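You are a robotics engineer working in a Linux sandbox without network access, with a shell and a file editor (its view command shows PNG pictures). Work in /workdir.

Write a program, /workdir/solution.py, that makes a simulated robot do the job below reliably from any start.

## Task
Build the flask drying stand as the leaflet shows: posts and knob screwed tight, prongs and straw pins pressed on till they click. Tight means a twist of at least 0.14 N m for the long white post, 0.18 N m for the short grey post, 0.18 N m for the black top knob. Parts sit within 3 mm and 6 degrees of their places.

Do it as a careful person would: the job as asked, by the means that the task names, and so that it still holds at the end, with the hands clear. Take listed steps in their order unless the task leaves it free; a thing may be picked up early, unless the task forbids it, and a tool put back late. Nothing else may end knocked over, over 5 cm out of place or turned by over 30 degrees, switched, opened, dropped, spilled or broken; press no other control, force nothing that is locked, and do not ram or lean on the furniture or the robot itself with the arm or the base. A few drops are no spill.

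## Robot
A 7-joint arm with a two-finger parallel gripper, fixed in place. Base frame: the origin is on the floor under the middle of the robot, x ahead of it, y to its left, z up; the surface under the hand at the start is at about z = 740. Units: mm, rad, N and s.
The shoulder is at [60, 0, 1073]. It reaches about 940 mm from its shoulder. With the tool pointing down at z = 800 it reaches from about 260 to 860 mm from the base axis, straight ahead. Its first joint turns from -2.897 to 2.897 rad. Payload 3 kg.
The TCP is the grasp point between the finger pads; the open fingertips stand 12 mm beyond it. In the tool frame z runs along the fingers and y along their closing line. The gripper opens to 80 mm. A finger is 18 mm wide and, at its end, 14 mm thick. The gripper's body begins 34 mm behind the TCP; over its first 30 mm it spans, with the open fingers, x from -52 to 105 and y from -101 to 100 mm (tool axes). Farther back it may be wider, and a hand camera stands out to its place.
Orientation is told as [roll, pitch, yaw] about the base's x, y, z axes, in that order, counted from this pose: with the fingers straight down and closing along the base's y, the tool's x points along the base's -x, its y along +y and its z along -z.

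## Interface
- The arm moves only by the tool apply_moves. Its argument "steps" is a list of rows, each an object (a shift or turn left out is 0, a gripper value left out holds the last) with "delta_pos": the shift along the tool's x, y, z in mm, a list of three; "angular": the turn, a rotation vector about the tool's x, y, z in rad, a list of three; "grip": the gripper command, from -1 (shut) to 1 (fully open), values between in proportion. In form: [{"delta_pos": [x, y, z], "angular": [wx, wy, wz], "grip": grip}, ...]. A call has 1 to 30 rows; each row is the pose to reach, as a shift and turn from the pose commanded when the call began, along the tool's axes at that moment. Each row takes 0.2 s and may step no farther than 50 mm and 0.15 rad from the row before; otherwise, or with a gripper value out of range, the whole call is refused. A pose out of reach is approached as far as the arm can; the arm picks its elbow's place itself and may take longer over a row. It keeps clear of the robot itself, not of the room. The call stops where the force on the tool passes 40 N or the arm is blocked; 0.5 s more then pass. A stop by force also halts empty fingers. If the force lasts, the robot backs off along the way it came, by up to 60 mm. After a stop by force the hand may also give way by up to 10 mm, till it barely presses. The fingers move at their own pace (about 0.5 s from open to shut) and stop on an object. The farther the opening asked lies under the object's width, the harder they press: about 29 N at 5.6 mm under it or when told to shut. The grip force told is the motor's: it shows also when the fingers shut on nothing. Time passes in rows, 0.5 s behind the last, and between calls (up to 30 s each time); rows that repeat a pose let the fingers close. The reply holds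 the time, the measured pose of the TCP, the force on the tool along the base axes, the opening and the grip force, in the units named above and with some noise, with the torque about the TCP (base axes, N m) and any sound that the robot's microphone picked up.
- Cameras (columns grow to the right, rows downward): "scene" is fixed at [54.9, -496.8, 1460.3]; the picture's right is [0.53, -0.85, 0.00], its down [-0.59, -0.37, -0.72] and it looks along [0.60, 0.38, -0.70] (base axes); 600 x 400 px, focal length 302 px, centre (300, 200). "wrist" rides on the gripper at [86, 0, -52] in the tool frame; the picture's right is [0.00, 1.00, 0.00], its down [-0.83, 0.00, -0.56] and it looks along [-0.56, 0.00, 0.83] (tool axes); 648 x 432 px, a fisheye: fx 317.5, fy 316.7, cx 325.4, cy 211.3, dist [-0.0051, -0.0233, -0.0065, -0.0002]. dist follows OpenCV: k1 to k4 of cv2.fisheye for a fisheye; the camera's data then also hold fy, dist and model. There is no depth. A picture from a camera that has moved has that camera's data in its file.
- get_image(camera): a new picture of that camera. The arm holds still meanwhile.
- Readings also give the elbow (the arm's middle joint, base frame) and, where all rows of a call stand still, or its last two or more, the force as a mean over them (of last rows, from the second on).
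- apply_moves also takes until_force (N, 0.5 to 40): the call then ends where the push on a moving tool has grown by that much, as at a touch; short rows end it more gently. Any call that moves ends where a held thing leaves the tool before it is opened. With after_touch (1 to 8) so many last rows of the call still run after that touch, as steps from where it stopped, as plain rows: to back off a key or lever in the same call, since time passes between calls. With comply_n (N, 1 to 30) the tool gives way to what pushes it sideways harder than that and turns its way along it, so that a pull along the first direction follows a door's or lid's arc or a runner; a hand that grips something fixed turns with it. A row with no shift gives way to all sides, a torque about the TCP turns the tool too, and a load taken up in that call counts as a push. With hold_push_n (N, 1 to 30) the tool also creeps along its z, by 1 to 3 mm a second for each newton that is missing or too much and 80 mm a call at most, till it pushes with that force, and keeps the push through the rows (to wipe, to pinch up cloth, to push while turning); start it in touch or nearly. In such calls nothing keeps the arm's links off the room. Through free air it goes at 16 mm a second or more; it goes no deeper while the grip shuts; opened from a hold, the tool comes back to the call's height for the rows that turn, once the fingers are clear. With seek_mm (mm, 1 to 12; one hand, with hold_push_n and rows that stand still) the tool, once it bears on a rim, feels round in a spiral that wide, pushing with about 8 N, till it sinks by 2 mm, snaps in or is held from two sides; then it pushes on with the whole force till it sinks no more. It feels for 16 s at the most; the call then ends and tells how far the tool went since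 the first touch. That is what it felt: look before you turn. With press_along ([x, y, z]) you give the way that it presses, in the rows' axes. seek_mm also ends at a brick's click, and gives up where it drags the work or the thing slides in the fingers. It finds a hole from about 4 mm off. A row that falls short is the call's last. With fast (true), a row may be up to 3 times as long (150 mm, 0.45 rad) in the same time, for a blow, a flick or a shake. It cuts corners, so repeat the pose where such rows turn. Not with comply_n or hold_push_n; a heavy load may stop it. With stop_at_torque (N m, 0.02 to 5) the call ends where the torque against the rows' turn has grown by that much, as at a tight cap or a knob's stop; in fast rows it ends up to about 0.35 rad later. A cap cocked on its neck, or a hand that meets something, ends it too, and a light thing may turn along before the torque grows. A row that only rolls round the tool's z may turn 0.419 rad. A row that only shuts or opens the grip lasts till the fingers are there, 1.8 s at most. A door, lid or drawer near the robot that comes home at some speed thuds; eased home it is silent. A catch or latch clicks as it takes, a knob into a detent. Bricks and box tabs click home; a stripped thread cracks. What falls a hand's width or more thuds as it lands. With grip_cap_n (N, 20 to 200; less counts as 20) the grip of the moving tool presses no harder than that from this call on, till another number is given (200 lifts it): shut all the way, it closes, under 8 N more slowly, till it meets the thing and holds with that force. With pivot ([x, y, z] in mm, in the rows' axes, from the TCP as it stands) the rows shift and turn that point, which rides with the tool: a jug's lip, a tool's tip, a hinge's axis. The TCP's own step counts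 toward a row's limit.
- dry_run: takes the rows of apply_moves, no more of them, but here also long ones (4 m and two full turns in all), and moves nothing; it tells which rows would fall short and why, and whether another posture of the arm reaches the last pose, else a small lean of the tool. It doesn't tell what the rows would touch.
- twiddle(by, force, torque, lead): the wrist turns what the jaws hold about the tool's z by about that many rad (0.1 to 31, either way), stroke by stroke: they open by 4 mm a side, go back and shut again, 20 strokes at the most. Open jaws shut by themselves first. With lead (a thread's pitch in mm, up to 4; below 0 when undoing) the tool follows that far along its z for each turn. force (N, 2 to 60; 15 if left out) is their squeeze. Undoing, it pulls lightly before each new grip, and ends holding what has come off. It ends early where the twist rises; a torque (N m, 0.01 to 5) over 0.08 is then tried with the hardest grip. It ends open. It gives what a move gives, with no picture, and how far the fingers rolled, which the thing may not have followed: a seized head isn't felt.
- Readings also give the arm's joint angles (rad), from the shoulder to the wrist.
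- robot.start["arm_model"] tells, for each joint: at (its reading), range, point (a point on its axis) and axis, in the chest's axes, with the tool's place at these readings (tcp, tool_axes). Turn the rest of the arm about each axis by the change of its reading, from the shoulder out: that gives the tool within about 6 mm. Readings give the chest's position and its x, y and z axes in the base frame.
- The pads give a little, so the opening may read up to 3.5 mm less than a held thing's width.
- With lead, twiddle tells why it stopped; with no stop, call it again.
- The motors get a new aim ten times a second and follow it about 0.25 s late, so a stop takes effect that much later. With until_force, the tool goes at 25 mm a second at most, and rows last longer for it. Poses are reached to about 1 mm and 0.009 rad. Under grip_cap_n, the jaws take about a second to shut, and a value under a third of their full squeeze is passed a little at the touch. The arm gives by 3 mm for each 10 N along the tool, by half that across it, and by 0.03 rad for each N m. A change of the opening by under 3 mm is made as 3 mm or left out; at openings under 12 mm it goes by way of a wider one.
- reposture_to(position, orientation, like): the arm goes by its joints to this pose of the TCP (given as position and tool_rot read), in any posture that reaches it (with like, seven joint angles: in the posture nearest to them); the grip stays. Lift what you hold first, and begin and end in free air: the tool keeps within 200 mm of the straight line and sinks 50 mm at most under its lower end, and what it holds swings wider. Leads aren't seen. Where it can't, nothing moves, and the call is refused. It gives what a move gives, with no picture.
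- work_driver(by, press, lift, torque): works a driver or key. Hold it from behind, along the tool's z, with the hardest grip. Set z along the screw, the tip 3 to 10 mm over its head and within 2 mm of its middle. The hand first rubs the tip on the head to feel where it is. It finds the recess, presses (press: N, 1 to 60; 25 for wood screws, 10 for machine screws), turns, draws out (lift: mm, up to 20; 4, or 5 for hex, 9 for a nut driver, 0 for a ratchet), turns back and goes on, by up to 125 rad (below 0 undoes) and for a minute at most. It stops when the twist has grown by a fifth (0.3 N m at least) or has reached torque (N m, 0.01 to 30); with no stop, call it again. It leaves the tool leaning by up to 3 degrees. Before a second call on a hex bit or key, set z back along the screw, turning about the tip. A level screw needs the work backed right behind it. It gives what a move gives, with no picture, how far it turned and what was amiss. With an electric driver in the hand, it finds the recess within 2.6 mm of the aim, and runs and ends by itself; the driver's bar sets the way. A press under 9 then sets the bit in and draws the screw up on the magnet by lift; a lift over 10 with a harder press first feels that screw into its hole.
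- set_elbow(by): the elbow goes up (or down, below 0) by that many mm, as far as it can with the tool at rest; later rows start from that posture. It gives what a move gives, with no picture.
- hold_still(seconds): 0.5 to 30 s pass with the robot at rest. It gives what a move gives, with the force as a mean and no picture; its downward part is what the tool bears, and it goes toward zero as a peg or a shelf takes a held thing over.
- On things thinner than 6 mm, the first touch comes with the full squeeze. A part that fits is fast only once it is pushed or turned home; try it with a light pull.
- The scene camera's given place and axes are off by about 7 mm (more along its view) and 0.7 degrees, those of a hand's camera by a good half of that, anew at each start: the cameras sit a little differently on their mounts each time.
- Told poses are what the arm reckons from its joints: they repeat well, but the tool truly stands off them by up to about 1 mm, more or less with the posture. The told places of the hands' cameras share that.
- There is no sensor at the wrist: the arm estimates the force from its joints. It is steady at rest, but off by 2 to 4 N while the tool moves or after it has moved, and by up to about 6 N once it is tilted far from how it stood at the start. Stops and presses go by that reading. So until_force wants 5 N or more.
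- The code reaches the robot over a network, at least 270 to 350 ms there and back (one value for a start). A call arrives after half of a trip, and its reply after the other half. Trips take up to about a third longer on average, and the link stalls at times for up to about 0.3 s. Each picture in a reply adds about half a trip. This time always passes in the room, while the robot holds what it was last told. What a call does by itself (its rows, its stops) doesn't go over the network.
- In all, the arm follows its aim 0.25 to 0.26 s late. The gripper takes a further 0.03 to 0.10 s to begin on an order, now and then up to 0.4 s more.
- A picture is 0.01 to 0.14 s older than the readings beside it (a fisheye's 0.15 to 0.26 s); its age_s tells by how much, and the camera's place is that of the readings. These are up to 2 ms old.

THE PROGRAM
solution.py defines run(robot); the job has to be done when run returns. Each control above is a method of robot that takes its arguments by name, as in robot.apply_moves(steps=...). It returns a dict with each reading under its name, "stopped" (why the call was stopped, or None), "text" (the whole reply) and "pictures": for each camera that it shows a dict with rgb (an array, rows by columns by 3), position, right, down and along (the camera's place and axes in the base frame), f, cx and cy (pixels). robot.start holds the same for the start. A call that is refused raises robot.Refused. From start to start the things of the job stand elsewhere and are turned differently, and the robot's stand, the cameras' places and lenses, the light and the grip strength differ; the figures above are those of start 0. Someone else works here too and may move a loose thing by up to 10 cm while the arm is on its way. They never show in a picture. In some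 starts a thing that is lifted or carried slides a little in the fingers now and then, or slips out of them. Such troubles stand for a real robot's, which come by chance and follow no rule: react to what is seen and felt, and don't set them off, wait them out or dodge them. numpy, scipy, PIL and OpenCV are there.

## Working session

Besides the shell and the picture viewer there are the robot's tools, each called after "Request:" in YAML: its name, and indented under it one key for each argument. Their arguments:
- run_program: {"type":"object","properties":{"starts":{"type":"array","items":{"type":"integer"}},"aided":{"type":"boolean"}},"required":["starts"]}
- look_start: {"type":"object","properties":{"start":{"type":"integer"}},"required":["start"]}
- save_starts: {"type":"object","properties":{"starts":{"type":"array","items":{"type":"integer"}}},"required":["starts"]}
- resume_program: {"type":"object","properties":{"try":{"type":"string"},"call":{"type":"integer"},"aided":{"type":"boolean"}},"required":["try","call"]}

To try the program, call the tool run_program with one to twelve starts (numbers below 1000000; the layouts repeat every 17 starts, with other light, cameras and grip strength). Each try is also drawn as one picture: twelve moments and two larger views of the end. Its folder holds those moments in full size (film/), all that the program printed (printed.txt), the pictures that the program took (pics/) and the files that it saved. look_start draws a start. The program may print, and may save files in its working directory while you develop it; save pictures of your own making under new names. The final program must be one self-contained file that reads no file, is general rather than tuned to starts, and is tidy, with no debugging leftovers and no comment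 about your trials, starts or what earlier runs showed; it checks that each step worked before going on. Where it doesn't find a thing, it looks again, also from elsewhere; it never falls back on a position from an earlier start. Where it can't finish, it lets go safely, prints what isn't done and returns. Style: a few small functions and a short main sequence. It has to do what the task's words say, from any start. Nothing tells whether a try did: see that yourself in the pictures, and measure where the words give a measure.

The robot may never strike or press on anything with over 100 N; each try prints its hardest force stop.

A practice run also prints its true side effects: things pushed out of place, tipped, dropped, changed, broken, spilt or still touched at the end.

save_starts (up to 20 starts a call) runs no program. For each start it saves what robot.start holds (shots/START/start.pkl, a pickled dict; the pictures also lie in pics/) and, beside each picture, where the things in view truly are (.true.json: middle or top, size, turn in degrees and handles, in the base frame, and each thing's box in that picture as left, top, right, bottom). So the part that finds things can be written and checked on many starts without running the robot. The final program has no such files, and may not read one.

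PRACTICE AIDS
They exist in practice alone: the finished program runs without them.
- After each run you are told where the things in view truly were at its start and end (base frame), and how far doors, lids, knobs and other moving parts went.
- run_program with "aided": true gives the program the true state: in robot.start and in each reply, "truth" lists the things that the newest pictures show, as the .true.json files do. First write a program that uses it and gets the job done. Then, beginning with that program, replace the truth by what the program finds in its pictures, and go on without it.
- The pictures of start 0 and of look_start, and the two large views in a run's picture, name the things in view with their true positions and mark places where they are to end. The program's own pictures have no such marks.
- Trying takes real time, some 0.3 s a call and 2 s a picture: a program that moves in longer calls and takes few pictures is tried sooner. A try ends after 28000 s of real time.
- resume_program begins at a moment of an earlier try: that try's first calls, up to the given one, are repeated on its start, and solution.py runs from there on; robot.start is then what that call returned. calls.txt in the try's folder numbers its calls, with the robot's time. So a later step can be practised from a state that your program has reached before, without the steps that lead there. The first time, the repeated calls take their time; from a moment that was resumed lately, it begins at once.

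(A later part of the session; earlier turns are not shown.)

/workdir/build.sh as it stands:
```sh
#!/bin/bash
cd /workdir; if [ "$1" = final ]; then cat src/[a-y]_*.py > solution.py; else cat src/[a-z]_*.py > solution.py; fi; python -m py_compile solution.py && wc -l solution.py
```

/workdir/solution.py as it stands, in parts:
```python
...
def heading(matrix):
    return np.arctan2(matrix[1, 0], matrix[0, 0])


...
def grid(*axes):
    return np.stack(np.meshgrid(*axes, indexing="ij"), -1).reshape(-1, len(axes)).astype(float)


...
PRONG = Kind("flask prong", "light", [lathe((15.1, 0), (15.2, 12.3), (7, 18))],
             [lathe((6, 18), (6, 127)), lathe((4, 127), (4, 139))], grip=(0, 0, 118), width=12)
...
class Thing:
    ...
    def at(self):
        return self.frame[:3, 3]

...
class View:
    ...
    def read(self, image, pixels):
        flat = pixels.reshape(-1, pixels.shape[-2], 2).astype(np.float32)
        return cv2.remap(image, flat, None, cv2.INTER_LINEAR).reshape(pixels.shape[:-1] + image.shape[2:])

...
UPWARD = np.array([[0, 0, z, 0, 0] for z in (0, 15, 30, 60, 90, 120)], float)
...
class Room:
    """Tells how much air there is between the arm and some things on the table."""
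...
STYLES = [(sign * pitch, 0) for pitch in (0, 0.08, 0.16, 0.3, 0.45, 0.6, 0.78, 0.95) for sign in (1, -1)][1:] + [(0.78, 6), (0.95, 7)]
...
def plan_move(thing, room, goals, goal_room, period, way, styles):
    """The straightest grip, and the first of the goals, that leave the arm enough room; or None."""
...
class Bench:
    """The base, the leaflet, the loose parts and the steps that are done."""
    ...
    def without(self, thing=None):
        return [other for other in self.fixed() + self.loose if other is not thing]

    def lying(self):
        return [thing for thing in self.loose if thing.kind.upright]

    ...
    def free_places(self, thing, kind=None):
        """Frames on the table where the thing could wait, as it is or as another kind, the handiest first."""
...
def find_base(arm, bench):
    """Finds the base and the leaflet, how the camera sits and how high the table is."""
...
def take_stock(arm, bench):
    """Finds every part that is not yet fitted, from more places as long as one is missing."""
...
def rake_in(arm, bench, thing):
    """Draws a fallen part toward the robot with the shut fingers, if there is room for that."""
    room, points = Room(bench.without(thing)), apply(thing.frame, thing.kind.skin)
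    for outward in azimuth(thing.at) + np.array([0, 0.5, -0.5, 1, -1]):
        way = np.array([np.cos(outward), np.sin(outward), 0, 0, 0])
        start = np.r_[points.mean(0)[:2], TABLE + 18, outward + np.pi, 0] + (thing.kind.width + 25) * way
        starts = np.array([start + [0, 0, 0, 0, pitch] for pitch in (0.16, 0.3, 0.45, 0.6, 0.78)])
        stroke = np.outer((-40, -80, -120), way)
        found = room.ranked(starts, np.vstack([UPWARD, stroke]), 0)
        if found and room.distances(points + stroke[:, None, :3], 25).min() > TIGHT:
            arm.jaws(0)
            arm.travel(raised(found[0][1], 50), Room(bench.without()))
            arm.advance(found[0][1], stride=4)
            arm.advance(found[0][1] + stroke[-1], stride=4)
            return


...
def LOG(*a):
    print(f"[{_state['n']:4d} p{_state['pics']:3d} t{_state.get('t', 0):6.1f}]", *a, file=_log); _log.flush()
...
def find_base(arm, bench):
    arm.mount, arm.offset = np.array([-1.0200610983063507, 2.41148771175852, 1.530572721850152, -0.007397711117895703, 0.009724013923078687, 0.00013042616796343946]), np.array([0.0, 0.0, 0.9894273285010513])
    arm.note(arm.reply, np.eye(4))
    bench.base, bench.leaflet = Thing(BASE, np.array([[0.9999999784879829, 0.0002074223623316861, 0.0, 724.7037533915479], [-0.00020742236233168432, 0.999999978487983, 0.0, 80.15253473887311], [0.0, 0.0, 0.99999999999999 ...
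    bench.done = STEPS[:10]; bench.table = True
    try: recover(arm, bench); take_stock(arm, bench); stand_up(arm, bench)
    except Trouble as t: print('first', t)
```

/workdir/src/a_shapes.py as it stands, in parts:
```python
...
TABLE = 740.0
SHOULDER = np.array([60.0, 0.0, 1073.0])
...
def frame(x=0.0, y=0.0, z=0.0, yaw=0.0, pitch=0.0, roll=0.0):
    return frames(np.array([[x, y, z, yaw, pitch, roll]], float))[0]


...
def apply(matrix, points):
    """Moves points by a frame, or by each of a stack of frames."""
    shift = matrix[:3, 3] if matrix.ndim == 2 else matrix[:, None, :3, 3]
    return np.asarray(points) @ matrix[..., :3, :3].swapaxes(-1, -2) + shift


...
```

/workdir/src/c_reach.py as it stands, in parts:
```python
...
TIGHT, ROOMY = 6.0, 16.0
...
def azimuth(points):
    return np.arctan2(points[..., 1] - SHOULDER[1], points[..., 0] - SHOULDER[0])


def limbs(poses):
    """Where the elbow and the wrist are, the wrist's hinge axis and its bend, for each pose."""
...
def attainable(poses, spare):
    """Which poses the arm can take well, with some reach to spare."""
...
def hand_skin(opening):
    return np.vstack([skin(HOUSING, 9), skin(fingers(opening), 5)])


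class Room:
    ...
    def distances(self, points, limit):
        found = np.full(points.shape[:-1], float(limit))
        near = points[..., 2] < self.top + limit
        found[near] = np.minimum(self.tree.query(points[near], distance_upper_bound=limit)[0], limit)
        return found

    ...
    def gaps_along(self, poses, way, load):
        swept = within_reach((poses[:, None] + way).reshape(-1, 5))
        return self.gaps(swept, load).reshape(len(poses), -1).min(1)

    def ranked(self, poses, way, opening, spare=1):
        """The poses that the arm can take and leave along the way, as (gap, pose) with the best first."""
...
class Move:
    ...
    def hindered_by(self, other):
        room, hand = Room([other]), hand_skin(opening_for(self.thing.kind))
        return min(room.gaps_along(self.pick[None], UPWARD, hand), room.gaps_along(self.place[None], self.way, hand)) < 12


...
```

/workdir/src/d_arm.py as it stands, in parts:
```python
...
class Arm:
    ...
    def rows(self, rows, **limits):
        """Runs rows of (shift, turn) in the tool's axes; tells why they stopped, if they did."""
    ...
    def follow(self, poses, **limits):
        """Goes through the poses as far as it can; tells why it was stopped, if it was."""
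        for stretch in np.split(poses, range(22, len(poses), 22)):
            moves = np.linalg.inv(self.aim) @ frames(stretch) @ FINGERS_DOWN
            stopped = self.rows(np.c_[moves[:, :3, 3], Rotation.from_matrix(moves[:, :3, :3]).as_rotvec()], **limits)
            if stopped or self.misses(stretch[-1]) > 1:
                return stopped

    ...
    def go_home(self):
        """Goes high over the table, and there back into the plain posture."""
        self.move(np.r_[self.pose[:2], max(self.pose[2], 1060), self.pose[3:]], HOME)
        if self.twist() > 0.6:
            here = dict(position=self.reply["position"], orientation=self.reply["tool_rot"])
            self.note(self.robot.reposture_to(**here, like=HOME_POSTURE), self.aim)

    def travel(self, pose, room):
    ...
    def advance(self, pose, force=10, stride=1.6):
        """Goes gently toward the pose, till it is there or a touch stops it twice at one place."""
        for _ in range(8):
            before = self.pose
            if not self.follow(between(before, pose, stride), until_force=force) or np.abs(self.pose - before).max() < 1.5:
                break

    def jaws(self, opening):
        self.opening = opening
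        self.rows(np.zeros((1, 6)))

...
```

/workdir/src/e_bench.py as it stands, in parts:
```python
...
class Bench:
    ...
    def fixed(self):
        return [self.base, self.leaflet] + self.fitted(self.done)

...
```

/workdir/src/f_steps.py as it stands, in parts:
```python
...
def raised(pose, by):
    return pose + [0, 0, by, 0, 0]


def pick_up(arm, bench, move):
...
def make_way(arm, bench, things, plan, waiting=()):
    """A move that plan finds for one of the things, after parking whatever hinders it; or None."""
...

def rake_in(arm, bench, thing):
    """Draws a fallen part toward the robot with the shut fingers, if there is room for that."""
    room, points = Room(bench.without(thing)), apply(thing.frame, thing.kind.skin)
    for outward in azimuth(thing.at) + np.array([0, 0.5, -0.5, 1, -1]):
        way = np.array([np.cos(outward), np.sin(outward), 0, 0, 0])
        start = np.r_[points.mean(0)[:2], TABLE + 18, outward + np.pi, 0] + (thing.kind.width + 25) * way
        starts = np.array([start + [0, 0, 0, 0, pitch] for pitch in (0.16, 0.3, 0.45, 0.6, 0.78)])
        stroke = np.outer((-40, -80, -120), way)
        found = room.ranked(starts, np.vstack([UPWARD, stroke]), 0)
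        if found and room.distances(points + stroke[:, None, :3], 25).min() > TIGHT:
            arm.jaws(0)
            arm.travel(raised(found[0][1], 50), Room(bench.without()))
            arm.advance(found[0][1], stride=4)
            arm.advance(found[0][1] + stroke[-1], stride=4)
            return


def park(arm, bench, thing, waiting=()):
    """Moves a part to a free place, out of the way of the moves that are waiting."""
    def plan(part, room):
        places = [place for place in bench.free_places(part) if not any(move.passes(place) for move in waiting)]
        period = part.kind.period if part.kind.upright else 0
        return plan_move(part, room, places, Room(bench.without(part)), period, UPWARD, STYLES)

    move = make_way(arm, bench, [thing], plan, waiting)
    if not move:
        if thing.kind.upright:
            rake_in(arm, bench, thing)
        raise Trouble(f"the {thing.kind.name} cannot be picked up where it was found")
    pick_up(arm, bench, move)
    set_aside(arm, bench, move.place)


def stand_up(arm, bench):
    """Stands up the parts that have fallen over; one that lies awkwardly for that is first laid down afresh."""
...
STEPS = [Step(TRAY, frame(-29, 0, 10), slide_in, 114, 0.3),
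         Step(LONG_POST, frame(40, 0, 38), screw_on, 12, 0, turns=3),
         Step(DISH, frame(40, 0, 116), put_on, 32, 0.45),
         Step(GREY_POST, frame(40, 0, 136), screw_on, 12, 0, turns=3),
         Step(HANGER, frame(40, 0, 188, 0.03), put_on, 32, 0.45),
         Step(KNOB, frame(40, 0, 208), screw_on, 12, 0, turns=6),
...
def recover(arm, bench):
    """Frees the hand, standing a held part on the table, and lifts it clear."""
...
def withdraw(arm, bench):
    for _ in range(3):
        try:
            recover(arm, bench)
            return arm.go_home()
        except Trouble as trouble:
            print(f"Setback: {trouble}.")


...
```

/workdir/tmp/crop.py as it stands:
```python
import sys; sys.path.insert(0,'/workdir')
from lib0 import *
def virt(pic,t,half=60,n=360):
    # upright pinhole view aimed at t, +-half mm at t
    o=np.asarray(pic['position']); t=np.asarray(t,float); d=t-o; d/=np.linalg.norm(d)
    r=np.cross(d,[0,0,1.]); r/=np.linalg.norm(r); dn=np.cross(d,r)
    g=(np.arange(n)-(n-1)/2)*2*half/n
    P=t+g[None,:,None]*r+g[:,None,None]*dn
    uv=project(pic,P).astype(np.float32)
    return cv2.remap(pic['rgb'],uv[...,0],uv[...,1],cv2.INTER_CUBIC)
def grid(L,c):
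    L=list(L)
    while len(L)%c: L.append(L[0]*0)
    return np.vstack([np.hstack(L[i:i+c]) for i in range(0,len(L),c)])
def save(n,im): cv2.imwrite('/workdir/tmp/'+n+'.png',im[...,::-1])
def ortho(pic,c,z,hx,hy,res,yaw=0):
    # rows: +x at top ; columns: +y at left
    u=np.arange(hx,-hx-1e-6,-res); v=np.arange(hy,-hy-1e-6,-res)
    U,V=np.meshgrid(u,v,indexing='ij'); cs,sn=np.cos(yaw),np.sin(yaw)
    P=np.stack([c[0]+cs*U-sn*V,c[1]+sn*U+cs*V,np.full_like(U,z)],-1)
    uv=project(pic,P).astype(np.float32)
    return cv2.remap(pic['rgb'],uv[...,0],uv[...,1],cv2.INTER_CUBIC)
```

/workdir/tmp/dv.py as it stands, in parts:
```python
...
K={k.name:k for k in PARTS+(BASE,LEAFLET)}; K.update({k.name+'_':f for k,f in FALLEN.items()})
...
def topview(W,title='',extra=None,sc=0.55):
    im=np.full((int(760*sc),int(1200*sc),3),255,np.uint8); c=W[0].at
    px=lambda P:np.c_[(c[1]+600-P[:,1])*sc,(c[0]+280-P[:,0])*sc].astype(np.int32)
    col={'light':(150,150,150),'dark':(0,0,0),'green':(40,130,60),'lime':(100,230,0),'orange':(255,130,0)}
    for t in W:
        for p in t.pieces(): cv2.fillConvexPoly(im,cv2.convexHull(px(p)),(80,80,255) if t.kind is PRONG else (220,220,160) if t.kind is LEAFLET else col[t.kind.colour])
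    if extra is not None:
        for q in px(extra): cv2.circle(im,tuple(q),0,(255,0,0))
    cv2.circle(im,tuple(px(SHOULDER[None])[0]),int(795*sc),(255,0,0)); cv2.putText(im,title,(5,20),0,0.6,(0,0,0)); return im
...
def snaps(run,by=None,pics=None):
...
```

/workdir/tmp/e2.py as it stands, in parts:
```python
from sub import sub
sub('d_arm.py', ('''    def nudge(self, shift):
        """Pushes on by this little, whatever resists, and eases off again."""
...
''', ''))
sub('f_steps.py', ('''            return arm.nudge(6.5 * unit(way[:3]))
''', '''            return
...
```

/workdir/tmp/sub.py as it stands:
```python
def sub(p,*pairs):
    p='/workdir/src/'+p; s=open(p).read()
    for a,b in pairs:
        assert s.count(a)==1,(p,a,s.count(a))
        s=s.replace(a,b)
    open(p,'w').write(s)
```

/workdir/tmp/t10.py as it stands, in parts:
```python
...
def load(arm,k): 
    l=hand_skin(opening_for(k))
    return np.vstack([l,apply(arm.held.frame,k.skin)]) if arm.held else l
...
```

View /workdir/runs/039_start64/film.png

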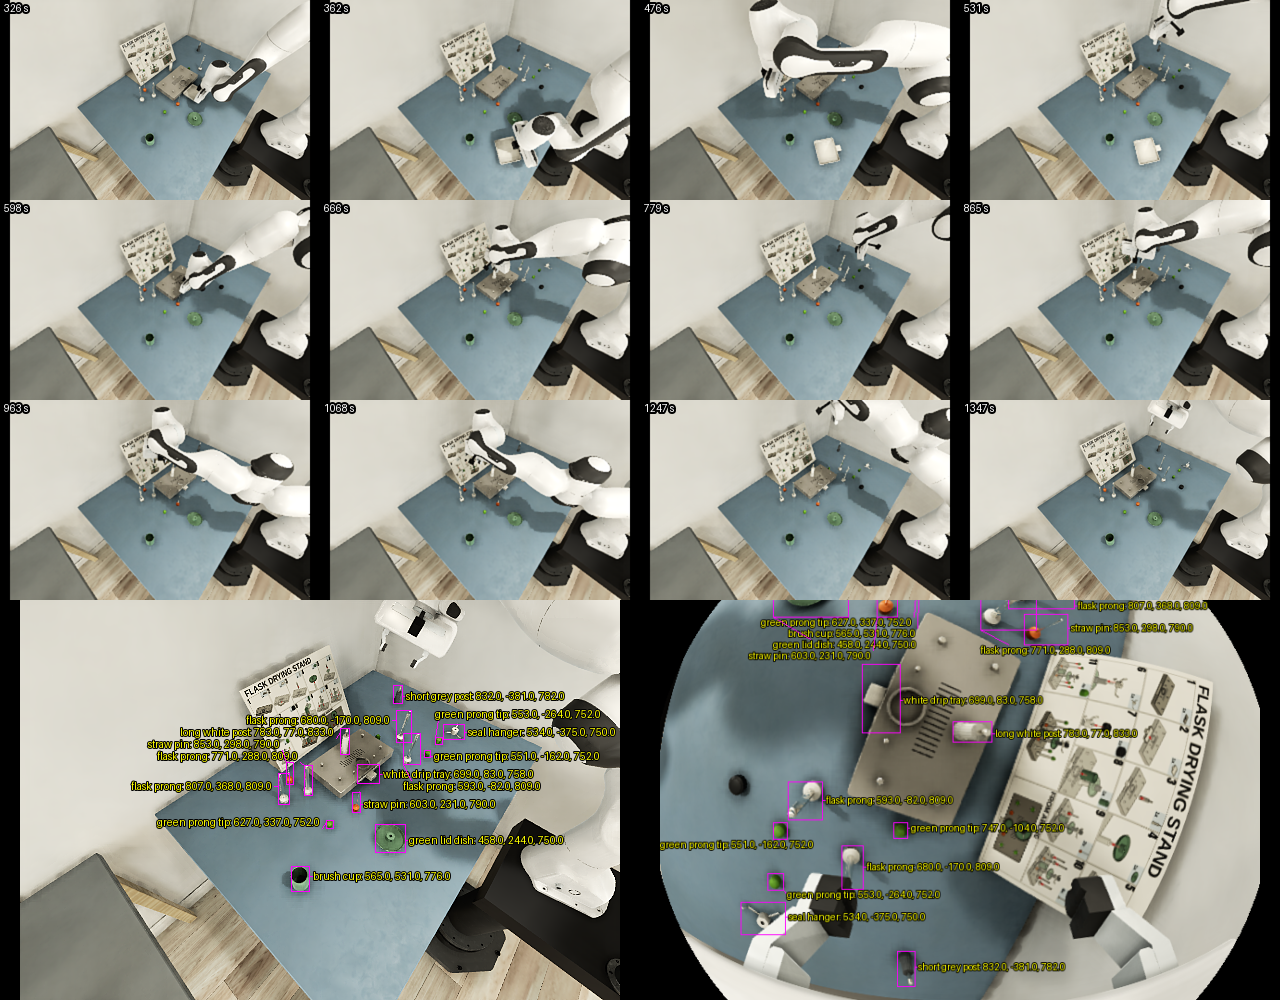

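```bash
cd /workdir && cat src/c_reach.py src/e_bench.py
```

```text
# ---------------------------------------------------------------- reach and room

REACH = 716.0          # from the shoulder to the wrist
TIGHT, ROOMY = 6.0, 16.0
UPWARD = np.array([[0, 0, z, 0, 0] for z in (0, 15, 30, 60, 90, 120)], float)


def unit(vectors):
    return vectors / np.linalg.norm(vectors, axis=-1, keepdims=True)


def azimuth(points):
    return np.arctan2(points[..., 1] - SHOULDER[1], points[..., 0] - SHOULDER[0])


def limbs(poses):
    """Where the elbow and the wrist are, the wrist's hinge axis and its bend, for each pose."""
    along = (frames(poses) @ FINGERS_DOWN)[:, :3, 2]
    flange = poses[:, :3] - 207 * along - SHOULDER
    hinge = unit(np.cross(along, flange))
    wrist = flange - 88 * np.cross(hinge, along)
    span = np.minimum(np.linalg.norm(wrist, axis=1), 719)[:, None]
    ahead = unit(wrist)
    up = unit([0, 0, 1] - ahead * ahead[:, 2:])
    part = (span ** 2 + 326.6 ** 2 - 392.8 ** 2) / (2 * span)
    elbow = part * ahead + np.sqrt(np.maximum(326.6 ** 2 - part ** 2, 0)) * up
    forearm = unit(unit(wrist - elbow) - 0.21 * up)
    bend = np.arctan2((np.cross(along, forearm) * hinge).sum(1), (along * forearm).sum(1))
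    return elbow + SHOULDER, wrist + SHOULDER, hinge, bend


def attainable(poses, spare):
    """Which poses the arm can take well, with some reach to spare."""
    _, wrist, hinge, bend = limbs(poses)
    span, roll = np.linalg.norm(wrist - SHOULDER, axis=1), azimuth(wrist) - poses[:, 3]
    inward, sideways = np.sin(poses[:, 4]) * [np.cos(roll), np.sin(roll)]
    unflipped = np.cross(hinge, unit(wrist - SHOULDER))[:, 2] > 0.5
    return ((span > 260) & (span < REACH - spare) & (roll > -3.35) & (roll < 1.7) & (inward > -0.83) & (np.abs(sideways) < 0.5)
            & unflipped & (bend < 2) & (bend > np.where(np.abs(sideways) < 0.15, -0.35, 0.25)))


def within_reach(poses):
    """The poses, each drawn toward the robot as far as is needed."""
    poses = np.array(poses, float)
    for _ in range(3):
        wrist = limbs(poses)[1] - SHOULDER
        poses[:, :2] -= np.maximum(np.linalg.norm(wrist, axis=1) - REACH, 0)[:, None] * unit(wrist[:, :2])
    return poses


def between(start, end, stride):
    """Poses on the straight way to the end, at most stride apart; a stride of 42 also turns 0.13 rad."""
    count = max(np.linalg.norm(end[:3] - start[:3]), 323 * np.linalg.norm(end[3:] - start[3:])) / stride
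    return np.linspace(start, end, int(count) + 2)[1:]


@lru_cache
def hand_skin(opening):
    return np.vstack([skin(HOUSING, 9), skin(fingers(opening), 5)])


class Room:
    """Tells how much air there is between the arm and some things on the table."""

    def __init__(self, things):
        points = np.vstack([apply(thing.frame, thing.kind.skin) for thing in things])
        self.tree, self.top = cKDTree(points, balanced_tree=False), points[:, 2].max()

    def distances(self, points, limit):
        found = np.full(points.shape[:-1], float(limit))
        near = points[..., 2] < self.top + limit
        found[near] = np.minimum(self.tree.query(points[near], distance_upper_bound=limit)[0], limit)
        return found

    def gaps(self, poses, load):
        """The least gap at each pose, for the forearm and for the points of load in the tool's frame."""
        elbow, wrist, hinge, _ = limbs(poses)
        balls = np.stack([wrist + share * (elbow - wrist) + side * hinge
                          for share, side in product((0, 0.15, 0.3, 0.45, 0.7, 1), (-45, 0, 45))], 1)
        points = apply(frames(poses) @ FINGERS_DOWN, load)
        gaps = np.minimum(self.distances(points, 25).min(1), self.distances(balls, 90).min(1) - 65)
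        return np.where(points[..., 2].min(1) > TABLE + 1, gaps, 0)

    def gaps_along(self, poses, way, load):
        swept = within_reach((poses[:, None] + way).reshape(-1, 5))
        return self.gaps(swept, load).reshape(len(poses), -1).min(1)

    def ranked(self, poses, way, opening, spare=1):
        """The poses that the arm can take and leave along the way, as (gap, pose) with the best first."""
        poses = poses[attainable(poses, spare) & attainable(poses + way[1], spare)] if len(poses) else poses
        if not len(poses):
            return []
        gaps = self.gaps_along(poses, way, hand_skin(opening))
        order = np.argsort(1.5 * np.abs(poses[:, 3] - azimuth(poses)) - gaps)
        return [(gaps[k], poses[k]) for k in order if gaps[k] >= TIGHT]

    def route(self, start, end, load):
        """Up, across and down, as low as it can be done with air to spare."""
        for height in np.arange(max(start[2], end[2], TABLE + 60), 1250, 25):
            first, last = (np.r_[pose[:2], height, pose[3:]] for pose in (start, end))
            across = within_reach(np.vstack([first, between(first, last, 20)]))
            lowest = apply(frames(across) @ FINGERS_DOWN, load)[..., 2].min()
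            if lowest > TABLE + 20 and self.gaps(across, load).min() >= ROOMY:
                return first, last
        raise Trouble("no free way for the arm")


# ---------------------------------------------------------------- choosing how to take and place a part

STYLES = [(sign * pitch, 0) for pitch in (0, 0.08, 0.16, 0.3, 0.45, 0.6, 0.78, 0.95) for sign in (1, -1)][1:] + [(0.78, 6), (0.95, 7)]
YAWS = np.radians(np.arange(-100, 200, 10))


def opening_for(kind):
    return kind.width + 18


def grips(thing, style, yaws):
    """Tool poses that take the thing in a style: a pitch, and how far short of it the tool stays."""
    pitch, short = style
    point = apply(thing.frame, thing.kind.grip)
    depth = max(12 * np.cos(pitch) + 9 * abs(np.sin(pitch)), 12)
    if point[2] < TABLE + 25:
        point[2] = max(point[2] - 12, TABLE + 2) + depth
    return np.array([[*point + short * np.array([np.cos(yaw), np.sin(yaw), 0]), yaw, pitch] for yaw in yaws])


def holding(hold, point, yaws):
    """Tool poses that stand a held thing upright on a point; hold is its frame in the tool's."""
    poses = grid([0], [0], [0], yaws, [np.arctan2(hold[0, 2], -hold[2, 2])])
    lowest = TABLE + 5 - apply(tool_frame(poses[0]), np.vstack(HOUSING))[:, 2].min()
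    poses[:, :3] = point - apply(frames(poses) @ FINGERS_DOWN, hold[None, :3, 3])[:, 0]
    poses[:, 2] = np.maximum(poses[:, 2], lowest)
    return poses


def yaws_for(hold, goal, period):
    """The tool's yaws that give a held thing the goal's heading."""
    if not period:
        return azimuth(goal[:3, 3]) + YAWS
    level = tool_frame(holding(hold, np.zeros(3), [0])[0]) @ hold
    return wrap(heading(goal) - heading(level), period) + period * np.arange(-2, 3)


@dataclass
class Move:
    thing: Thing
    style: tuple
    pick: np.ndarray
    place: np.ndarray
    way: np.ndarray
    gap: float

    def passes(self, place):
        """Whether the hand or the forearm comes over this place on the table."""
        _, wrist, _, _ = limbs(np.array([self.pick, self.place]))
        return np.linalg.norm(np.vstack([wrist[:, :2], self.pick[:2], self.place[:2]]) - place[:2, 3], axis=1).min() < 160

    def hindered_by(self, other):
        room, hand = Room([other]), hand_skin(opening_for(self.thing.kind))
        return min(room.gaps_along(self.pick[None], UPWARD, hand), room.gaps_along(self.place[None], self.way, hand)) < 12


def placings(held, goals, room, period=0, way=UPWARD):
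    """The best (gap, pose) for standing a held thing on the first of the goals that has room, in a list; or an empty list."""
    poses = (holding(held.frame, goal[:3, 3], yaws_for(held.frame, goal, period)) for goal in goals)
    found = (room.ranked(choices, way, opening_for(held.kind), spare=9) for choices in poses)
    return next(filter(None, found), [])[:1]


def plan_stand_up(thing, room, goals, goal_room):
    """Takes a fallen part with the hand leaning toward its top, to stand it up with the hand leaning the other way."""
    style, part = (-0.5, 0), thing.as_part()
    picks = grips(thing, style, heading(thing.frame) + 2 * np.pi * np.arange(-1, 2))
    for pick_gap, pick in room.ranked(picks, UPWARD, opening_for(part.kind)):
        for gap, place in placings(Thing(part.kind, np.linalg.inv(tool_frame(pick)) @ part.frame), goals, goal_room):
            return Move(thing, style, pick, place, UPWARD, min(pick_gap, gap))


def plan_move(thing, room, goals, goal_room, period, way, styles):
    """The straightest grip, and the first of the goals, that leave the arm enough room; or None."""
    kind, moves = thing.kind, []
    yaws = heading(thing.frame) + np.pi * np.arange(-2, 3) if kind is TRAY or kind.upright else azimuth(thing.at) + YAWS
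    for style in styles:
        for pick_gap, pick in room.ranked(grips(thing, style, yaws), UPWARD, opening_for(kind))[:None if period else 1]:
            held = Thing(kind, np.linalg.inv(tool_frame(pick)) @ thing.frame)
            for gap, place in placings(held, goals, goal_room, period, way):
                moves.append(Move(thing, style, pick, place, way, min(pick_gap, gap)))
        if any(move.gap >= 9 for move in moves):
            break
    return max(moves, key=lambda move: move.gap - 5 * abs(move.style[0]) - 0.7 * abs(move.place[3]), default=None)


# ---------------------------------------------------------------- what is on the table

OVERVIEW = np.array([(500, 330, 1080, 0, 0.3), (520, 0, 1080, 0, 0.3), (500, -330, 1080, 0, 0.3),
                     (660, -330, 1080, 0, 0), (680, 0, 1080, 0, 0), (660, 330, 1080, 0, 0)])
ELSEWHERE = [(0, 0, 0, 0, 0), (50, 130, -20, 0.6, 0), (50, -130, -20, -0.6, 0)]
OVER_BASE = np.array([(-70, 0, 230, 0, -0.2), (0, 0, 230, 1.4, 0.15), (0, 0, 230, -1.4, 0.15), (0, 0, 185, 0, 0.3)])


class Bench:
    """The base, the leaflet, the loose parts and the steps that are done."""

    def __init__(self):
        self.base = self.leaflet = self.table = None
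        self.loose, self.done = [], []

    def fitted(self, steps):
        return [Thing(step.kind, self.base.frame @ step.seat) for step in steps]

    def fixed(self):
        return [self.base, self.leaflet] + self.fitted(self.done)

    def without(self, thing=None):
        return [other for other in self.fixed() + self.loose if other is not thing]

    def lying(self):
        return [thing for thing in self.loose if thing.kind.upright]

    def in_lane(self, points):
        """Which points lie where the tray slides in."""
        u, v, _ = apply(np.linalg.inv(self.base.frame), points).T
        return (u > -240) & (u < -85) & (np.abs(v) < 72)

    def free_places(self, thing, kind=None):
        """Frames on the table where the thing could wait, as it is or as another kind, the handiest first."""
        i, j = np.nonzero(self.table.inland[::8, ::8] > 140)
        points = np.c_[self.table.xs[8 * i], self.table.ys[8 * j], np.full(len(i), TABLE)]
        others = np.vstack([apply(other.frame, other.kind.skin) for other in self.without(thing)])
        air = cKDTree(others[:, :2]).query(points[:, :2])[0] - np.linalg.norm((kind or thing.kind).skin[:, :2], axis=1).max()
        u, v, _ = apply(np.linalg.inv(self.base.frame), points).T
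        radius, way = np.linalg.norm((points - SHOULDER)[:, :2], axis=1), np.linalg.norm(points - thing.at, axis=1)
        cost = 0.3 * way + 2 * np.maximum(75 - air, 0) + 4 * np.maximum(radius - 730, 0) + 2 * np.maximum(380 - radius, 0)
        usable = (air > 25) & (way > 40) & (points[:, 0] > 330) & (np.abs(v) > np.where(u < -200, 150, 240))
        return [frame(*points[k], azimuth(points[k]) + 2.2) for k in np.argsort(cost) if usable[k]]

    def confirm(self, view, target=None):
        """Checks that the loose parts near the camera are where they were, and sharpens the target's place."""
        for thing in sorted(self.loose, key=lambda thing: thing is not target):
            if np.linalg.norm(apply(view.inverse, thing.at)) > 420 and thing is not target:
                continue
            view.look_past(self.without(thing))
            hidden = len(view.outline(thing)[0]) < (10 if thing is target else 30)
            if not hidden and not locate(thing if thing is target else Thing(thing.kind, thing.frame), [view], 7):
                raise Trouble(f"the {thing.kind.name} is not where it was")


def look_from(arm, poses):
    views = []
    for pose in poses:
        arm.move(pose)
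        views.append(arm.look())
    return views


def find_base(arm, bench):
    """Finds the base and the leaflet, how the camera sits and how high the table is."""
    arm.jaws(80)
    views = []
    for shift in ELSEWHERE:
        views += look_from(arm, OVERVIEW + shift)
        guesses = [Thing(BASE, frame(*spot, TABLE)) for spot in TableMap(views, 38).spots(BASE)[:3]]
        bench.base = guesses and best_guess(guesses, views, 60)
        if guesses and quality(bench.base, views) > 0.3:
            break
    else:
        raise Trouble("the base is nowhere to be seen")
    arm.mount = calibrate(bench.base, views + look_from(arm, OVER_BASE + [*bench.base.at, 0, 0]))
    for view in views:
        view.look_past([bench.base])
    bench.leaflet = best_guess([Thing(LEAFLET, bench.base.frame @ frame(145, v)) for v in (-60, 0, 60)], views, 50)
    arm.offset[2] = bench.base.at[2] - TABLE
    arm.note(arm.reply, frame(*-arm.offset) @ arm.aim)
    bench.base.at[2] = bench.leaflet.at[2] = TABLE


def take_stock(arm, bench):
    """Finds every part that is not yet fitted, from more places as long as one is missing."""
    wanted = [step.kind for step in STEPS if step not in bench.done]
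    views = []
    arm.go_home()
    arm.jaws(80)
    for shift in ELSEWHERE:
        views += look_from(arm, OVERVIEW + shift)
        for view in views:
            view.look_past(bench.fitted(bench.done))
        locate(bench.base, views, 20)
        for view in views:
            view.look_past(bench.fixed())
        may_lie, bench.table = bool(bench.table), TableMap(views, 10)
        bench.loose = find_parts(bench.table, views, bench.fixed(), wanted, may_lie)
        if len(bench.loose) == len(wanted):
            break
```

```bash
cd /workdir/tmp && cat > e3.py <<'EOF'
from sub import sub
sub('d_arm.py', ('''            stopped = self.rows(np.c_[moves[:, :3, 3], Rotation.from_matrix(moves[:, :3, :3]).as_rotvec()], **limits)
''', '''            first, *rest = np.c_[moves[:, :3, 3], Rotation.from_matrix(moves[:, :3, :3]).as_rotvec()]
            count = int(max(np.linalg.norm(first[:3]) / 48, np.linalg.norm(first[3:]) / 0.145)) + 1
            stopped = self.rows([*np.linspace(0, first, count + 1)[1:], *rest], **limits)
'''))
sub('f_steps.py', ('''            return arm.go_home()
        except Trouble as trouble:''', '''            return arm.go_home()
        except (Trouble, arm.robot.Refused) as trouble:'''))
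EOF
python e3.py; cd ..; cat > tmp/x4.py <<'EOF'
def build(arm, bench):
    find_base(arm, bench); take_stock(arm, bench)
    far = min((t for t in bench.loose if t.kind is PRONG), key=lambda t: np.linalg.norm(t.at[:2] - [807, 368]))
    room = Room(bench.without(far))
    pick = np.array([806.1, 367.9, 873.4, -3.03 + 2 * np.pi, 0.17])
    move = plan_move(far, room, bench.free_places(far), room, 0, UPWARD, STYLES)
    pick_up(arm, bench, move)
    arm.move(arm.pose + [-12, 25, 45, 0, 0], stride=20)
    arm.held = None
    arm.opening = 40
    arm.move(arm.pose + [-25, 55, 20, 0, 0], stride=25)
    recover(arm, bench); take_stock(arm, bench)
    print([(t.kind.name, t.at, heading(t.frame)) for t in bench.lying()])
    if bench.lying():
        LOG('RAKE'); rake_in(arm, bench, bench.lying()[0]); LOG('RAKED')
        recover(arm, bench); take_stock(arm, bench)
        print([(t.kind.name, t.at, heading(t.frame)) for t in bench.lying()])
        stand_up(arm, bench)
EOF
./build.sh; cat tmp/x4.py >> solution.py
cd tmp; cat > t17.py <<'EOF'
exec(open('dv.py').read())
S=[s for s in snaps('032_start64',pics=[136])][0]
b=Bench(); b.base,b.leaflet=S['fixed'][:2]; b.done=STEPS[:10]; b.loose=S['loose']
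S2=[s for s in pickle.load(open('../runs/032_start64/snaps.pkl','rb'))][-1]
b.loose=[Thing(K[n],f) for n,f in S2['loose']]
print([(t.kind.name,bool(t.kind.upright),t.at,heading(t.frame)) for t in b.loose])
class A:
    def __getattr__(s,n): return lambda *a,**k: print(n,[x for x in a if not isinstance(x,Room)],k)
rake_in(A(),b,b.lying()[0])
EOF
python t17.py
```

```text
1365 solution.py
[('prong tip', False, array([ 550.3 , -162.89,  740.  ]), np.float64(0.0)), ('prong tip', False, array([626.17, 336.21, 740.  ]), np.float64(0.0)), ('prong tip', False, array([ 552.74, -264.02,  740.  ]), np.float64(0.0)), ('prong tip', False, array([ 746.24, -104.24,  740.  ]), np.float64(0.0)), ('flask prong', False, array([592.12, -82.55, 740.  ]), np.float64(0.0)), ('flask prong', True, array([783.02, 397.38, 740.  ]), np.float64(-0.9181467285865021)), ('flask prong', False, array([623.32, 434.63, 740.  ]), np.float64(0.0))]
```

```bash
cd /workdir/tmp; cat >> t17.py <<'EOF'
thing=b.lying()[0]
room, points = Room(b.without(thing)), apply(thing.frame, thing.kind.skin)
print('az',azimuth(thing.at),'mean',points.mean(0))
for outward in azimuth(thing.at) + np.array([0, 0.5, -0.5, 1, -1]):
    way = np.array([np.cos(outward), np.sin(outward), 0, 0, 0])
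    start = np.r_[points.mean(0)[:2], TABLE + 18, outward + np.pi, 0] + (thing.kind.width + 25) * way
    starts = np.array([start + [0, 0, 0, 0, pitch] for pitch in (0.16, 0.3, 0.45, 0.6, 0.78)])
    stroke = np.outer((-40, -80, -120), way)
    _, wrist, hinge, bend = limbs(starts)
    print(round(outward,2),attainable(starts,1),np.linalg.norm(wrist-SHOULDER,axis=1),bend,room.gaps_along(starts,np.vstack([UPWARD,stroke]),hand_skin(0)),room.distances(points + stroke[:, None, :3], 25).min(1))
save('a',topview(b.fixed()+b.loose))
EOF
python t17.py
```

```text
[('prong tip', False, array([ 550.3 , -162.89,  740.  ]), np.float64(0.0)), ('prong tip', False, array([626.17, 336.21, 740.  ]), np.float64(0.0)), ('prong tip', False, array([ 552.74, -264.02,  740.  ]), np.float64(0.0)), ('prong tip', False, array([ 746.24, -104.24,  740.  ]), np.float64(0.0)), ('flask prong', False, array([592.12, -82.55, 740.  ]), np.float64(0.0)), ('flask prong', True, array([783.02, 397.38, 740.  ]), np.float64(-0.9181467285865021)), ('flask prong', False, array([623.32, 434.63, 740.  ]), np.float64(0.0))]
az 0.5025419630549556 mean [755.   434.03 751.94]
0.5 [False False  True  True  True] [747.   725.45 707.13 694.52 687.73] [ 1.01  0.84  0.52  0.26 -0.01] [  0.84 -10.46 -26.7  -21.33  -4.96] [25.    4.21  1.24]
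1.0 [False False False False False] [746.2  726.46 709.38 696.91 688.05] [1.03 0.88 0.61 0.39 0.22] [  3.41   0.79  -9.39 -12.25  -8.41] [25.  20.9 24.7]
0.0 [False False  True  True  True] [745.75 727.07 710.8  698.67 689.48] [1.04 0.9  0.65 0.46 0.32] [  0.79 -13.88 -34.16 -28.97 -10.74] [25.   19.93  1.45]
1.5 [False False False False False] [743.69 730.58 719.14 710.47 703.67] [1.09 1.   0.92 0.77 0.72] [  1.22  11.5    9.34 -12.54 -26.49] [25. 25. 25.]
-0.5 [False False False False False] [743.   732.01 722.58 715.63 710.58] [1.1  1.03 0.98 0.89 0.85] [  1.    -9.72 -30.1  -43.37 -37.04] [25. 25. 25.]Traceback (most recent call last):
  File "/workdir/tmp/t17.py", line 20, in <module>
    save('a',topview(b.fixed()+b.loose))
             ~~~~~~~^^^^^^^^^^^^^^^^^^^
  File "<string>", line 50, in topview
KeyError: 'grey'
```

View /workdir/tmp/a.png

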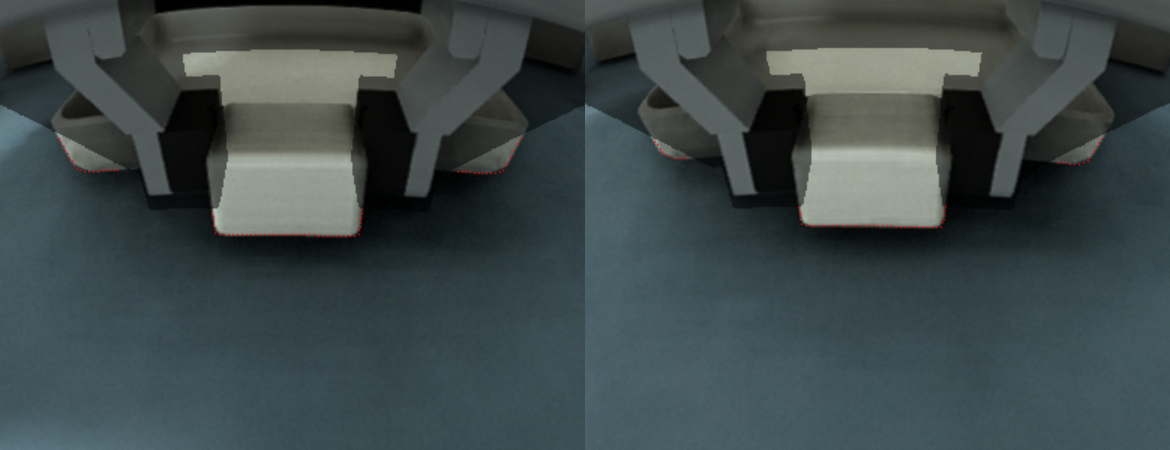

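```bash
cd /workdir/tmp && sed -i "s/'dark':(0,0,0)/'black':(0,0,0),'grey':(90,90,90)/" dv.py && cat > e4.py <<'EOF'
from sub import sub
src=open('../src/f_steps.py').read()
old=src[src.index('def rake_in('):src.index('def park(')]
sub('f_steps.py', (old, '''def rake_in(arm, bench, thing, waiting):
    """Draws a fallen part toward the robot with the shut fingers, if there is room for that."""
    move = make_way(arm, bench, [thing], plan_rake, waiting)
    if move:
        arm.jaws(0)
        arm.travel(raised(move.pick, 50), Room(bench.without()))
        arm.advance(move.pick, stride=4)
        arm.advance(move.place, stride=4)


'''), ('rake_in(arm, bench, thing)\n', 'rake_in(arm, bench, thing, waiting)\n'))
sub('c_reach.py', ('''def plan_move(''', '''def plan_rake(thing, room):
    """A stroke over the table that starts just beyond a fallen part and ends nearer to the robot; or None."""
    points = apply(thing.frame, thing.kind.skin)
    middle = (points.min(0) + points.max(0)) / 2
    for length, outward in product((140, 100, 70), azimuth(middle) + np.array([0, 0.3, -0.3, 0.6, -0.6])):
        out = np.array([np.cos(outward), np.sin(outward), 0, 0, 0])
        ahead, aside, _ = apply(np.linalg.inv(frame(*middle, outward)), points).T
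        start = np.r_[middle[:2], TABLE + 18, 0, 0] + (ahead[np.abs(aside) < 22].max() + 22) * out
        starts = [start + [0, 0, 0, outward + turn, pitch] for turn in (0, np.pi) for pitch in (0.3, 0.45, 0.6, -0.3, -0.45)]
        stroke = np.outer(np.linspace(0, -length, 5), out)
        if room.distances(points + 0.8 * stroke[:, None, :3], 25).min() > TIGHT:
            for gap, pose in room.ranked(np.array(starts), np.vstack([UPWARD, stroke]), 0):
                return Move(thing, (pose[4], 0), pose, pose + stroke[-1], np.vstack([UPWARD, -stroke]), gap)


def plan_move('''))
EOF
python e4.py; cat > t17.py <<'EOF'
exec(open('dv.py').read())
S=[s for s in snaps('032_start64',pics=[136])][0]
b=Bench(); b.base,b.leaflet=S['fixed'][:2]; b.done=STEPS[:10]
S2=[s for s in pickle.load(open('../runs/032_start64/snaps.pkl','rb'))][-1]
b.loose=[Thing(K[n],f) for n,f in S2['loose']]
t=b.lying()[0]
for room in (Room(b.without(t)),Room(b.fixed())):
    m=plan_rake(t,room); print(m and (m.pick,m.place,m.gap,[o.kind.name for o in b.loose if o is not t and m.hindered_by(o)]))
save('a',topview(b.fixed()+b.loose,extra=np.array([m.pick[:3],m.place[:3]]),sc=0.9))
EOF
python t17.py
```

```text
None
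(array([774.87, 455.81, 758.  ,   0.57,  -0.45]), array([656.82, 380.54, 758.  ,   0.57,  -0.45]), np.float64(25.0), ['prong tip', 'flask prong'])
```

View /workdir/tmp/a.png

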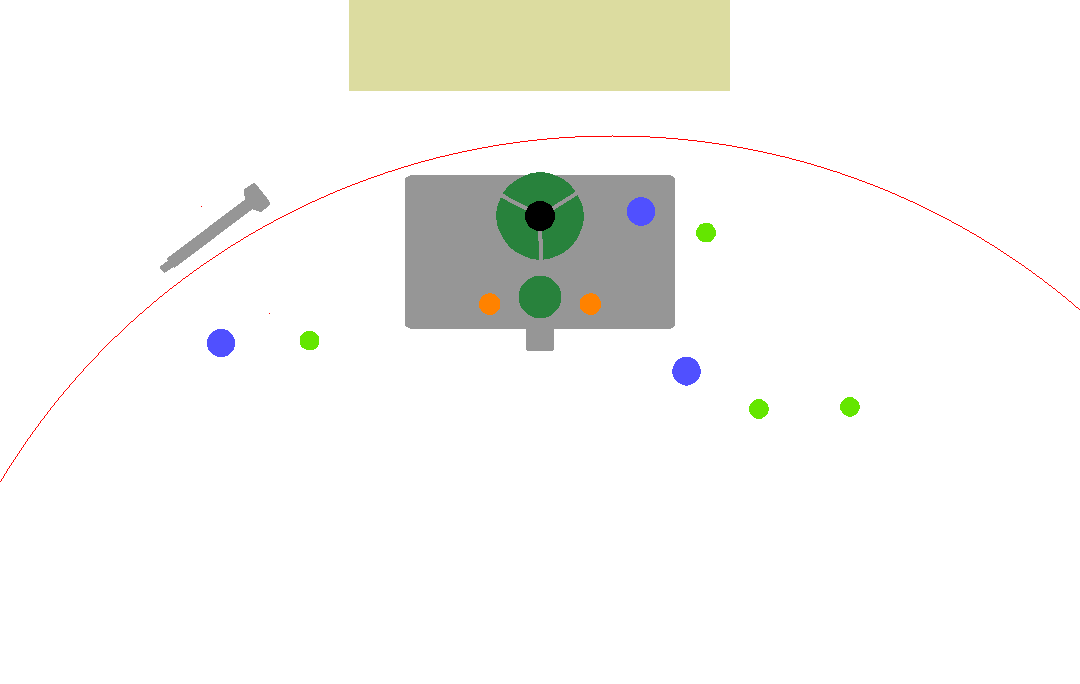

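```bash
cd /workdir/tmp && cat > e5.py <<'EOF'
from sub import sub
sub('c_reach.py', ('np.array([0, 0.3, -0.3, 0.6, -0.6])', 'np.array([0, -0.3, 0.18, -0.6])'),
('''        starts = [start + [0, 0, 0, outward + turn, pitch] for turn in (0, np.pi) for pitch in (0.3, 0.45, 0.6, -0.3, -0.45)]
''', '''        starts = start + grid([0], [0], [0], [outward + np.pi], (0.3, 0.45, 0.6, 0.78))
'''), ('room.ranked(np.array(starts), np', 'room.ranked(starts, np'))
EOF
python e5.py; python t17.py; cd ..; sed -i 's/rake_in(arm, bench, bench.lying()\[0\])/rake_in(arm, bench, bench.lying()[0], ())/' tmp/x4.py; ./build.sh; cat tmp/x4.py >> solution.py
```

```text
None
(array([774.87, 455.81, 758.  ,   3.71,   0.45]), array([656.82, 380.54, 758.  ,   3.71,   0.45]), np.float64(25.0), ['prong tip', 'flask prong'])
1373 solution.py
```

Request:
run_program:
  starts: [64,13]
  aided: true

```text
start 64: the program ran to its end; ended at 175 s after 69 calls; force stops 0; side effects: none; picture: runs/040_start64/film.png
truly, at the start (base frame, mm): white drip tray middle [357.0, 454.0, 750.0], turned 133.0 degrees; green prong tip middle [604.0, 57.0, 752.0], turned 149.0 degrees; green prong tip middle [627.0, 337.0, 752.0], turned -63.0 degrees; green prong tip middle [747.0, -104.0, 752.0], turned -69.0 degrees; green prong tip middle [553.0, -264.0, 752.0], turned -32.0 degrees; brush cup middle [565.0, 531.0, 776.0], turned -121.0 degrees; green lid dish middle [478.0, 147.0, 750.0], turned 163.0 degrees; seal hanger middle [534.0, -375.0, 750.0], turned 10.0 degrees; flask prong middle [807.0, 368.0, 809.0], turned -168.0 degrees; flask prong middle [771.0, 288.0, 809.0], turned 45.0 degrees; flask prong middle [680.0, -170.0, 809.0], turned -80.0 degrees; flask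 prong middle [593.0, -82.0, 809.0], turned -99.0 degrees; straw pin middle [603.0, 231.0, 790.0], turned -94.0 degrees; straw pin middle [853.0, 298.0, 790.0], turned -86.0 degrees; long white post middle [854.0, 6.0, 795.0], turned 26.0 degrees; short grey post middle [832.0, -381.0, 782.0], turned -99.0 degrees
truly, at the end (base frame, mm): white drip tray middle [357.0, 454.0, 750.0], turned 133.0 degrees; green prong tip middle [604.0, 57.0, 752.0], turned 149.0 degrees; green prong tip middle [627.0, 337.0, 752.0], turned -63.0 degrees; green prong tip middle [747.0, -104.0, 752.0], turned -69.0 degrees; green prong tip middle [553.0, -264.0, 752.0], turned -32.0 degrees; brush cup middle [565.0, 531.0, 776.0], turned -121.0 degrees; green lid dish middle [478.0, 147.0, 750.0], turned 163.0 degrees; seal hanger middle [534.0, -375.0, 750.0], turned 10.0 degrees; flask prong middle [795.0, 393.0, 809.0], turned -168.0 degrees; flask prong middle [771.0, 288.0, 809.0], turned 45.0 degrees; flask prong middle [680.0, -170.0, 809.0], turned -80.0 degrees; flask prong middle [593.0, -82.0, 809.0], turned -99.0 degrees; straw pin middle [603.0, 231.0, 790.0], turned -94.0 degrees; straw pin middle [853.0, 298.0, 790.0], turned -86.0 degrees; long white post middle [854.0, 6.0, 795.0], turned 26.0 degrees; short grey post middle [832.0, -381.0, 782.0], turned -99.0 degrees
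[]
Not done: drip tray, long white post, lid dish, short grey post, seal hanger, top knob, brush cup, straw pin, straw pin, flask prong, flask prong, flask prong, flask prong, prong tip, prong tip, prong tip, prong tip.

start 13: the program ran to its end; ended at 177 s after 68 calls; force stops 0; side effects: none; picture: runs/040_start13/film.png
truly, at the start (base frame, mm): white drip tray middle [357.0, 454.0, 750.0], turned 133.0 degrees; green prong tip middle [604.0, 56.0, 752.0], turned 149.0 degrees; green prong tip middle [627.0, 336.0, 752.0], turned -63.0 degrees; green prong tip middle [747.0, -104.0, 752.0], turned -69.0 degrees; green prong tip middle [553.0, -264.0, 752.0], turned -32.0 degrees; brush cup middle [566.0, 530.0, 776.0], turned -121.0 degrees; green lid dish middle [478.0, 146.0, 750.0], turned 163.0 degrees; seal hanger middle [534.0, -376.0, 750.0], turned 10.0 degrees; flask prong middle [807.0, 368.0, 809.0], turned -168.0 degrees; flask prong middle [771.0, 287.0, 809.0], turned 45.0 degrees; flask prong middle [680.0, -171.0, 809.0], turned -80.0 degrees; flask prong middle [593.0, -82.0, 809.0], turned -99.0 degrees; straw pin middle [603.0, 230.0, 790.0], turned -94.0 degrees; straw pin middle [853.0, 297.0, 790.0], turned -86.0 degrees; long white post middle [854.0, 6.0, 795.0], turned 26.0 degrees; short grey post middle [832.0, -382.0, 782.0], turned -99.0 degrees
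truly, at the end (base frame, mm): white drip tray middle [357.0, 454.0, 750.0], turned 133.0 degrees; green prong tip middle [604.0, 56.0, 752.0], turned 149.0 degrees; green prong tip middle [627.0, 336.0, 752.0], turned -63.0 degrees; green prong tip middle [747.0, -104.0, 752.0], turned -69.0 degrees; green prong tip middle [553.0, -264.0, 752.0], turned -32.0 degrees; brush cup middle [566.0, 530.0, 776.0], turned -121.0 degrees; green lid dish middle [478.0, 146.0, 750.0], turned 163.0 degrees; seal hanger middle [534.0, -376.0, 750.0], turned 10.0 degrees; flask prong middle [794.0, 394.0, 809.0], turned -168.0 degrees; flask prong middle [771.0, 287.0, 809.0], turned 45.0 degrees; flask prong middle [680.0, -171.0, 809.0], turned -80.0 degrees; flask prong middle [593.0, -82.0, 809.0], turned -99.0 degrees; straw pin middle [603.0, 230.0, 790.0], turned -94.0 degrees; straw pin middle [853.0, 297.0, 790.0], turned -86.0 degrees; long white post middle [854.0, 6.0, 795.0], turned 26.0 degrees; short grey post middle [832.0, -382.0, 782.0], turned -99.0 degrees
[]
Not done: drip tray, long white post, lid dish, short grey post, seal hanger, top knob, brush cup, straw pin, straw pin, flask prong, flask prong, flask prong, flask prong, prong tip, prong tip, prong tip, prong tip.
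```

```bash
cd /workdir; cat > tmp/x4.py <<'EOF'
def build(arm, bench):
    find_base(arm, bench)
    far = min((t for t in bench.loose if t.kind is PRONG), key=lambda t: np.linalg.norm(t.at[:2] - [795, 393]))
    way = np.array([-0.45, 0.89, 0, 0, 0]); p = np.r_[far.at[:2], 868, 3.5, 0.17]
    arm.jaws(0); arm.travel(raised(p - 35 * way, 50), Room(bench.without())); arm.move(p - 35 * way, stride=10); arm.move(p + 45 * way, stride=6)
    recover(arm, bench); take_stock(arm, bench)
    print([(t.kind.name, t.at, heading(t.frame)) for t in bench.lying()])
    if bench.lying():
        LOG('RAKE'); rake_in(arm, bench, bench.lying()[0], ()); LOG('RAKED')
        recover(arm, bench); take_stock(arm, bench)
        print([(t.kind.name, t.at, heading(t.frame)) for t in bench.lying()])
        stand_up(arm, bench)
EOF
tmp/mkres 040_start64 99 0 tmp/x4.py; tail -3 runs/040_start64/calls.txt
```

```text
done 0
67 169.7 s apply_moves
68 171.3 s apply_moves
69 174.6 s apply_moves
```

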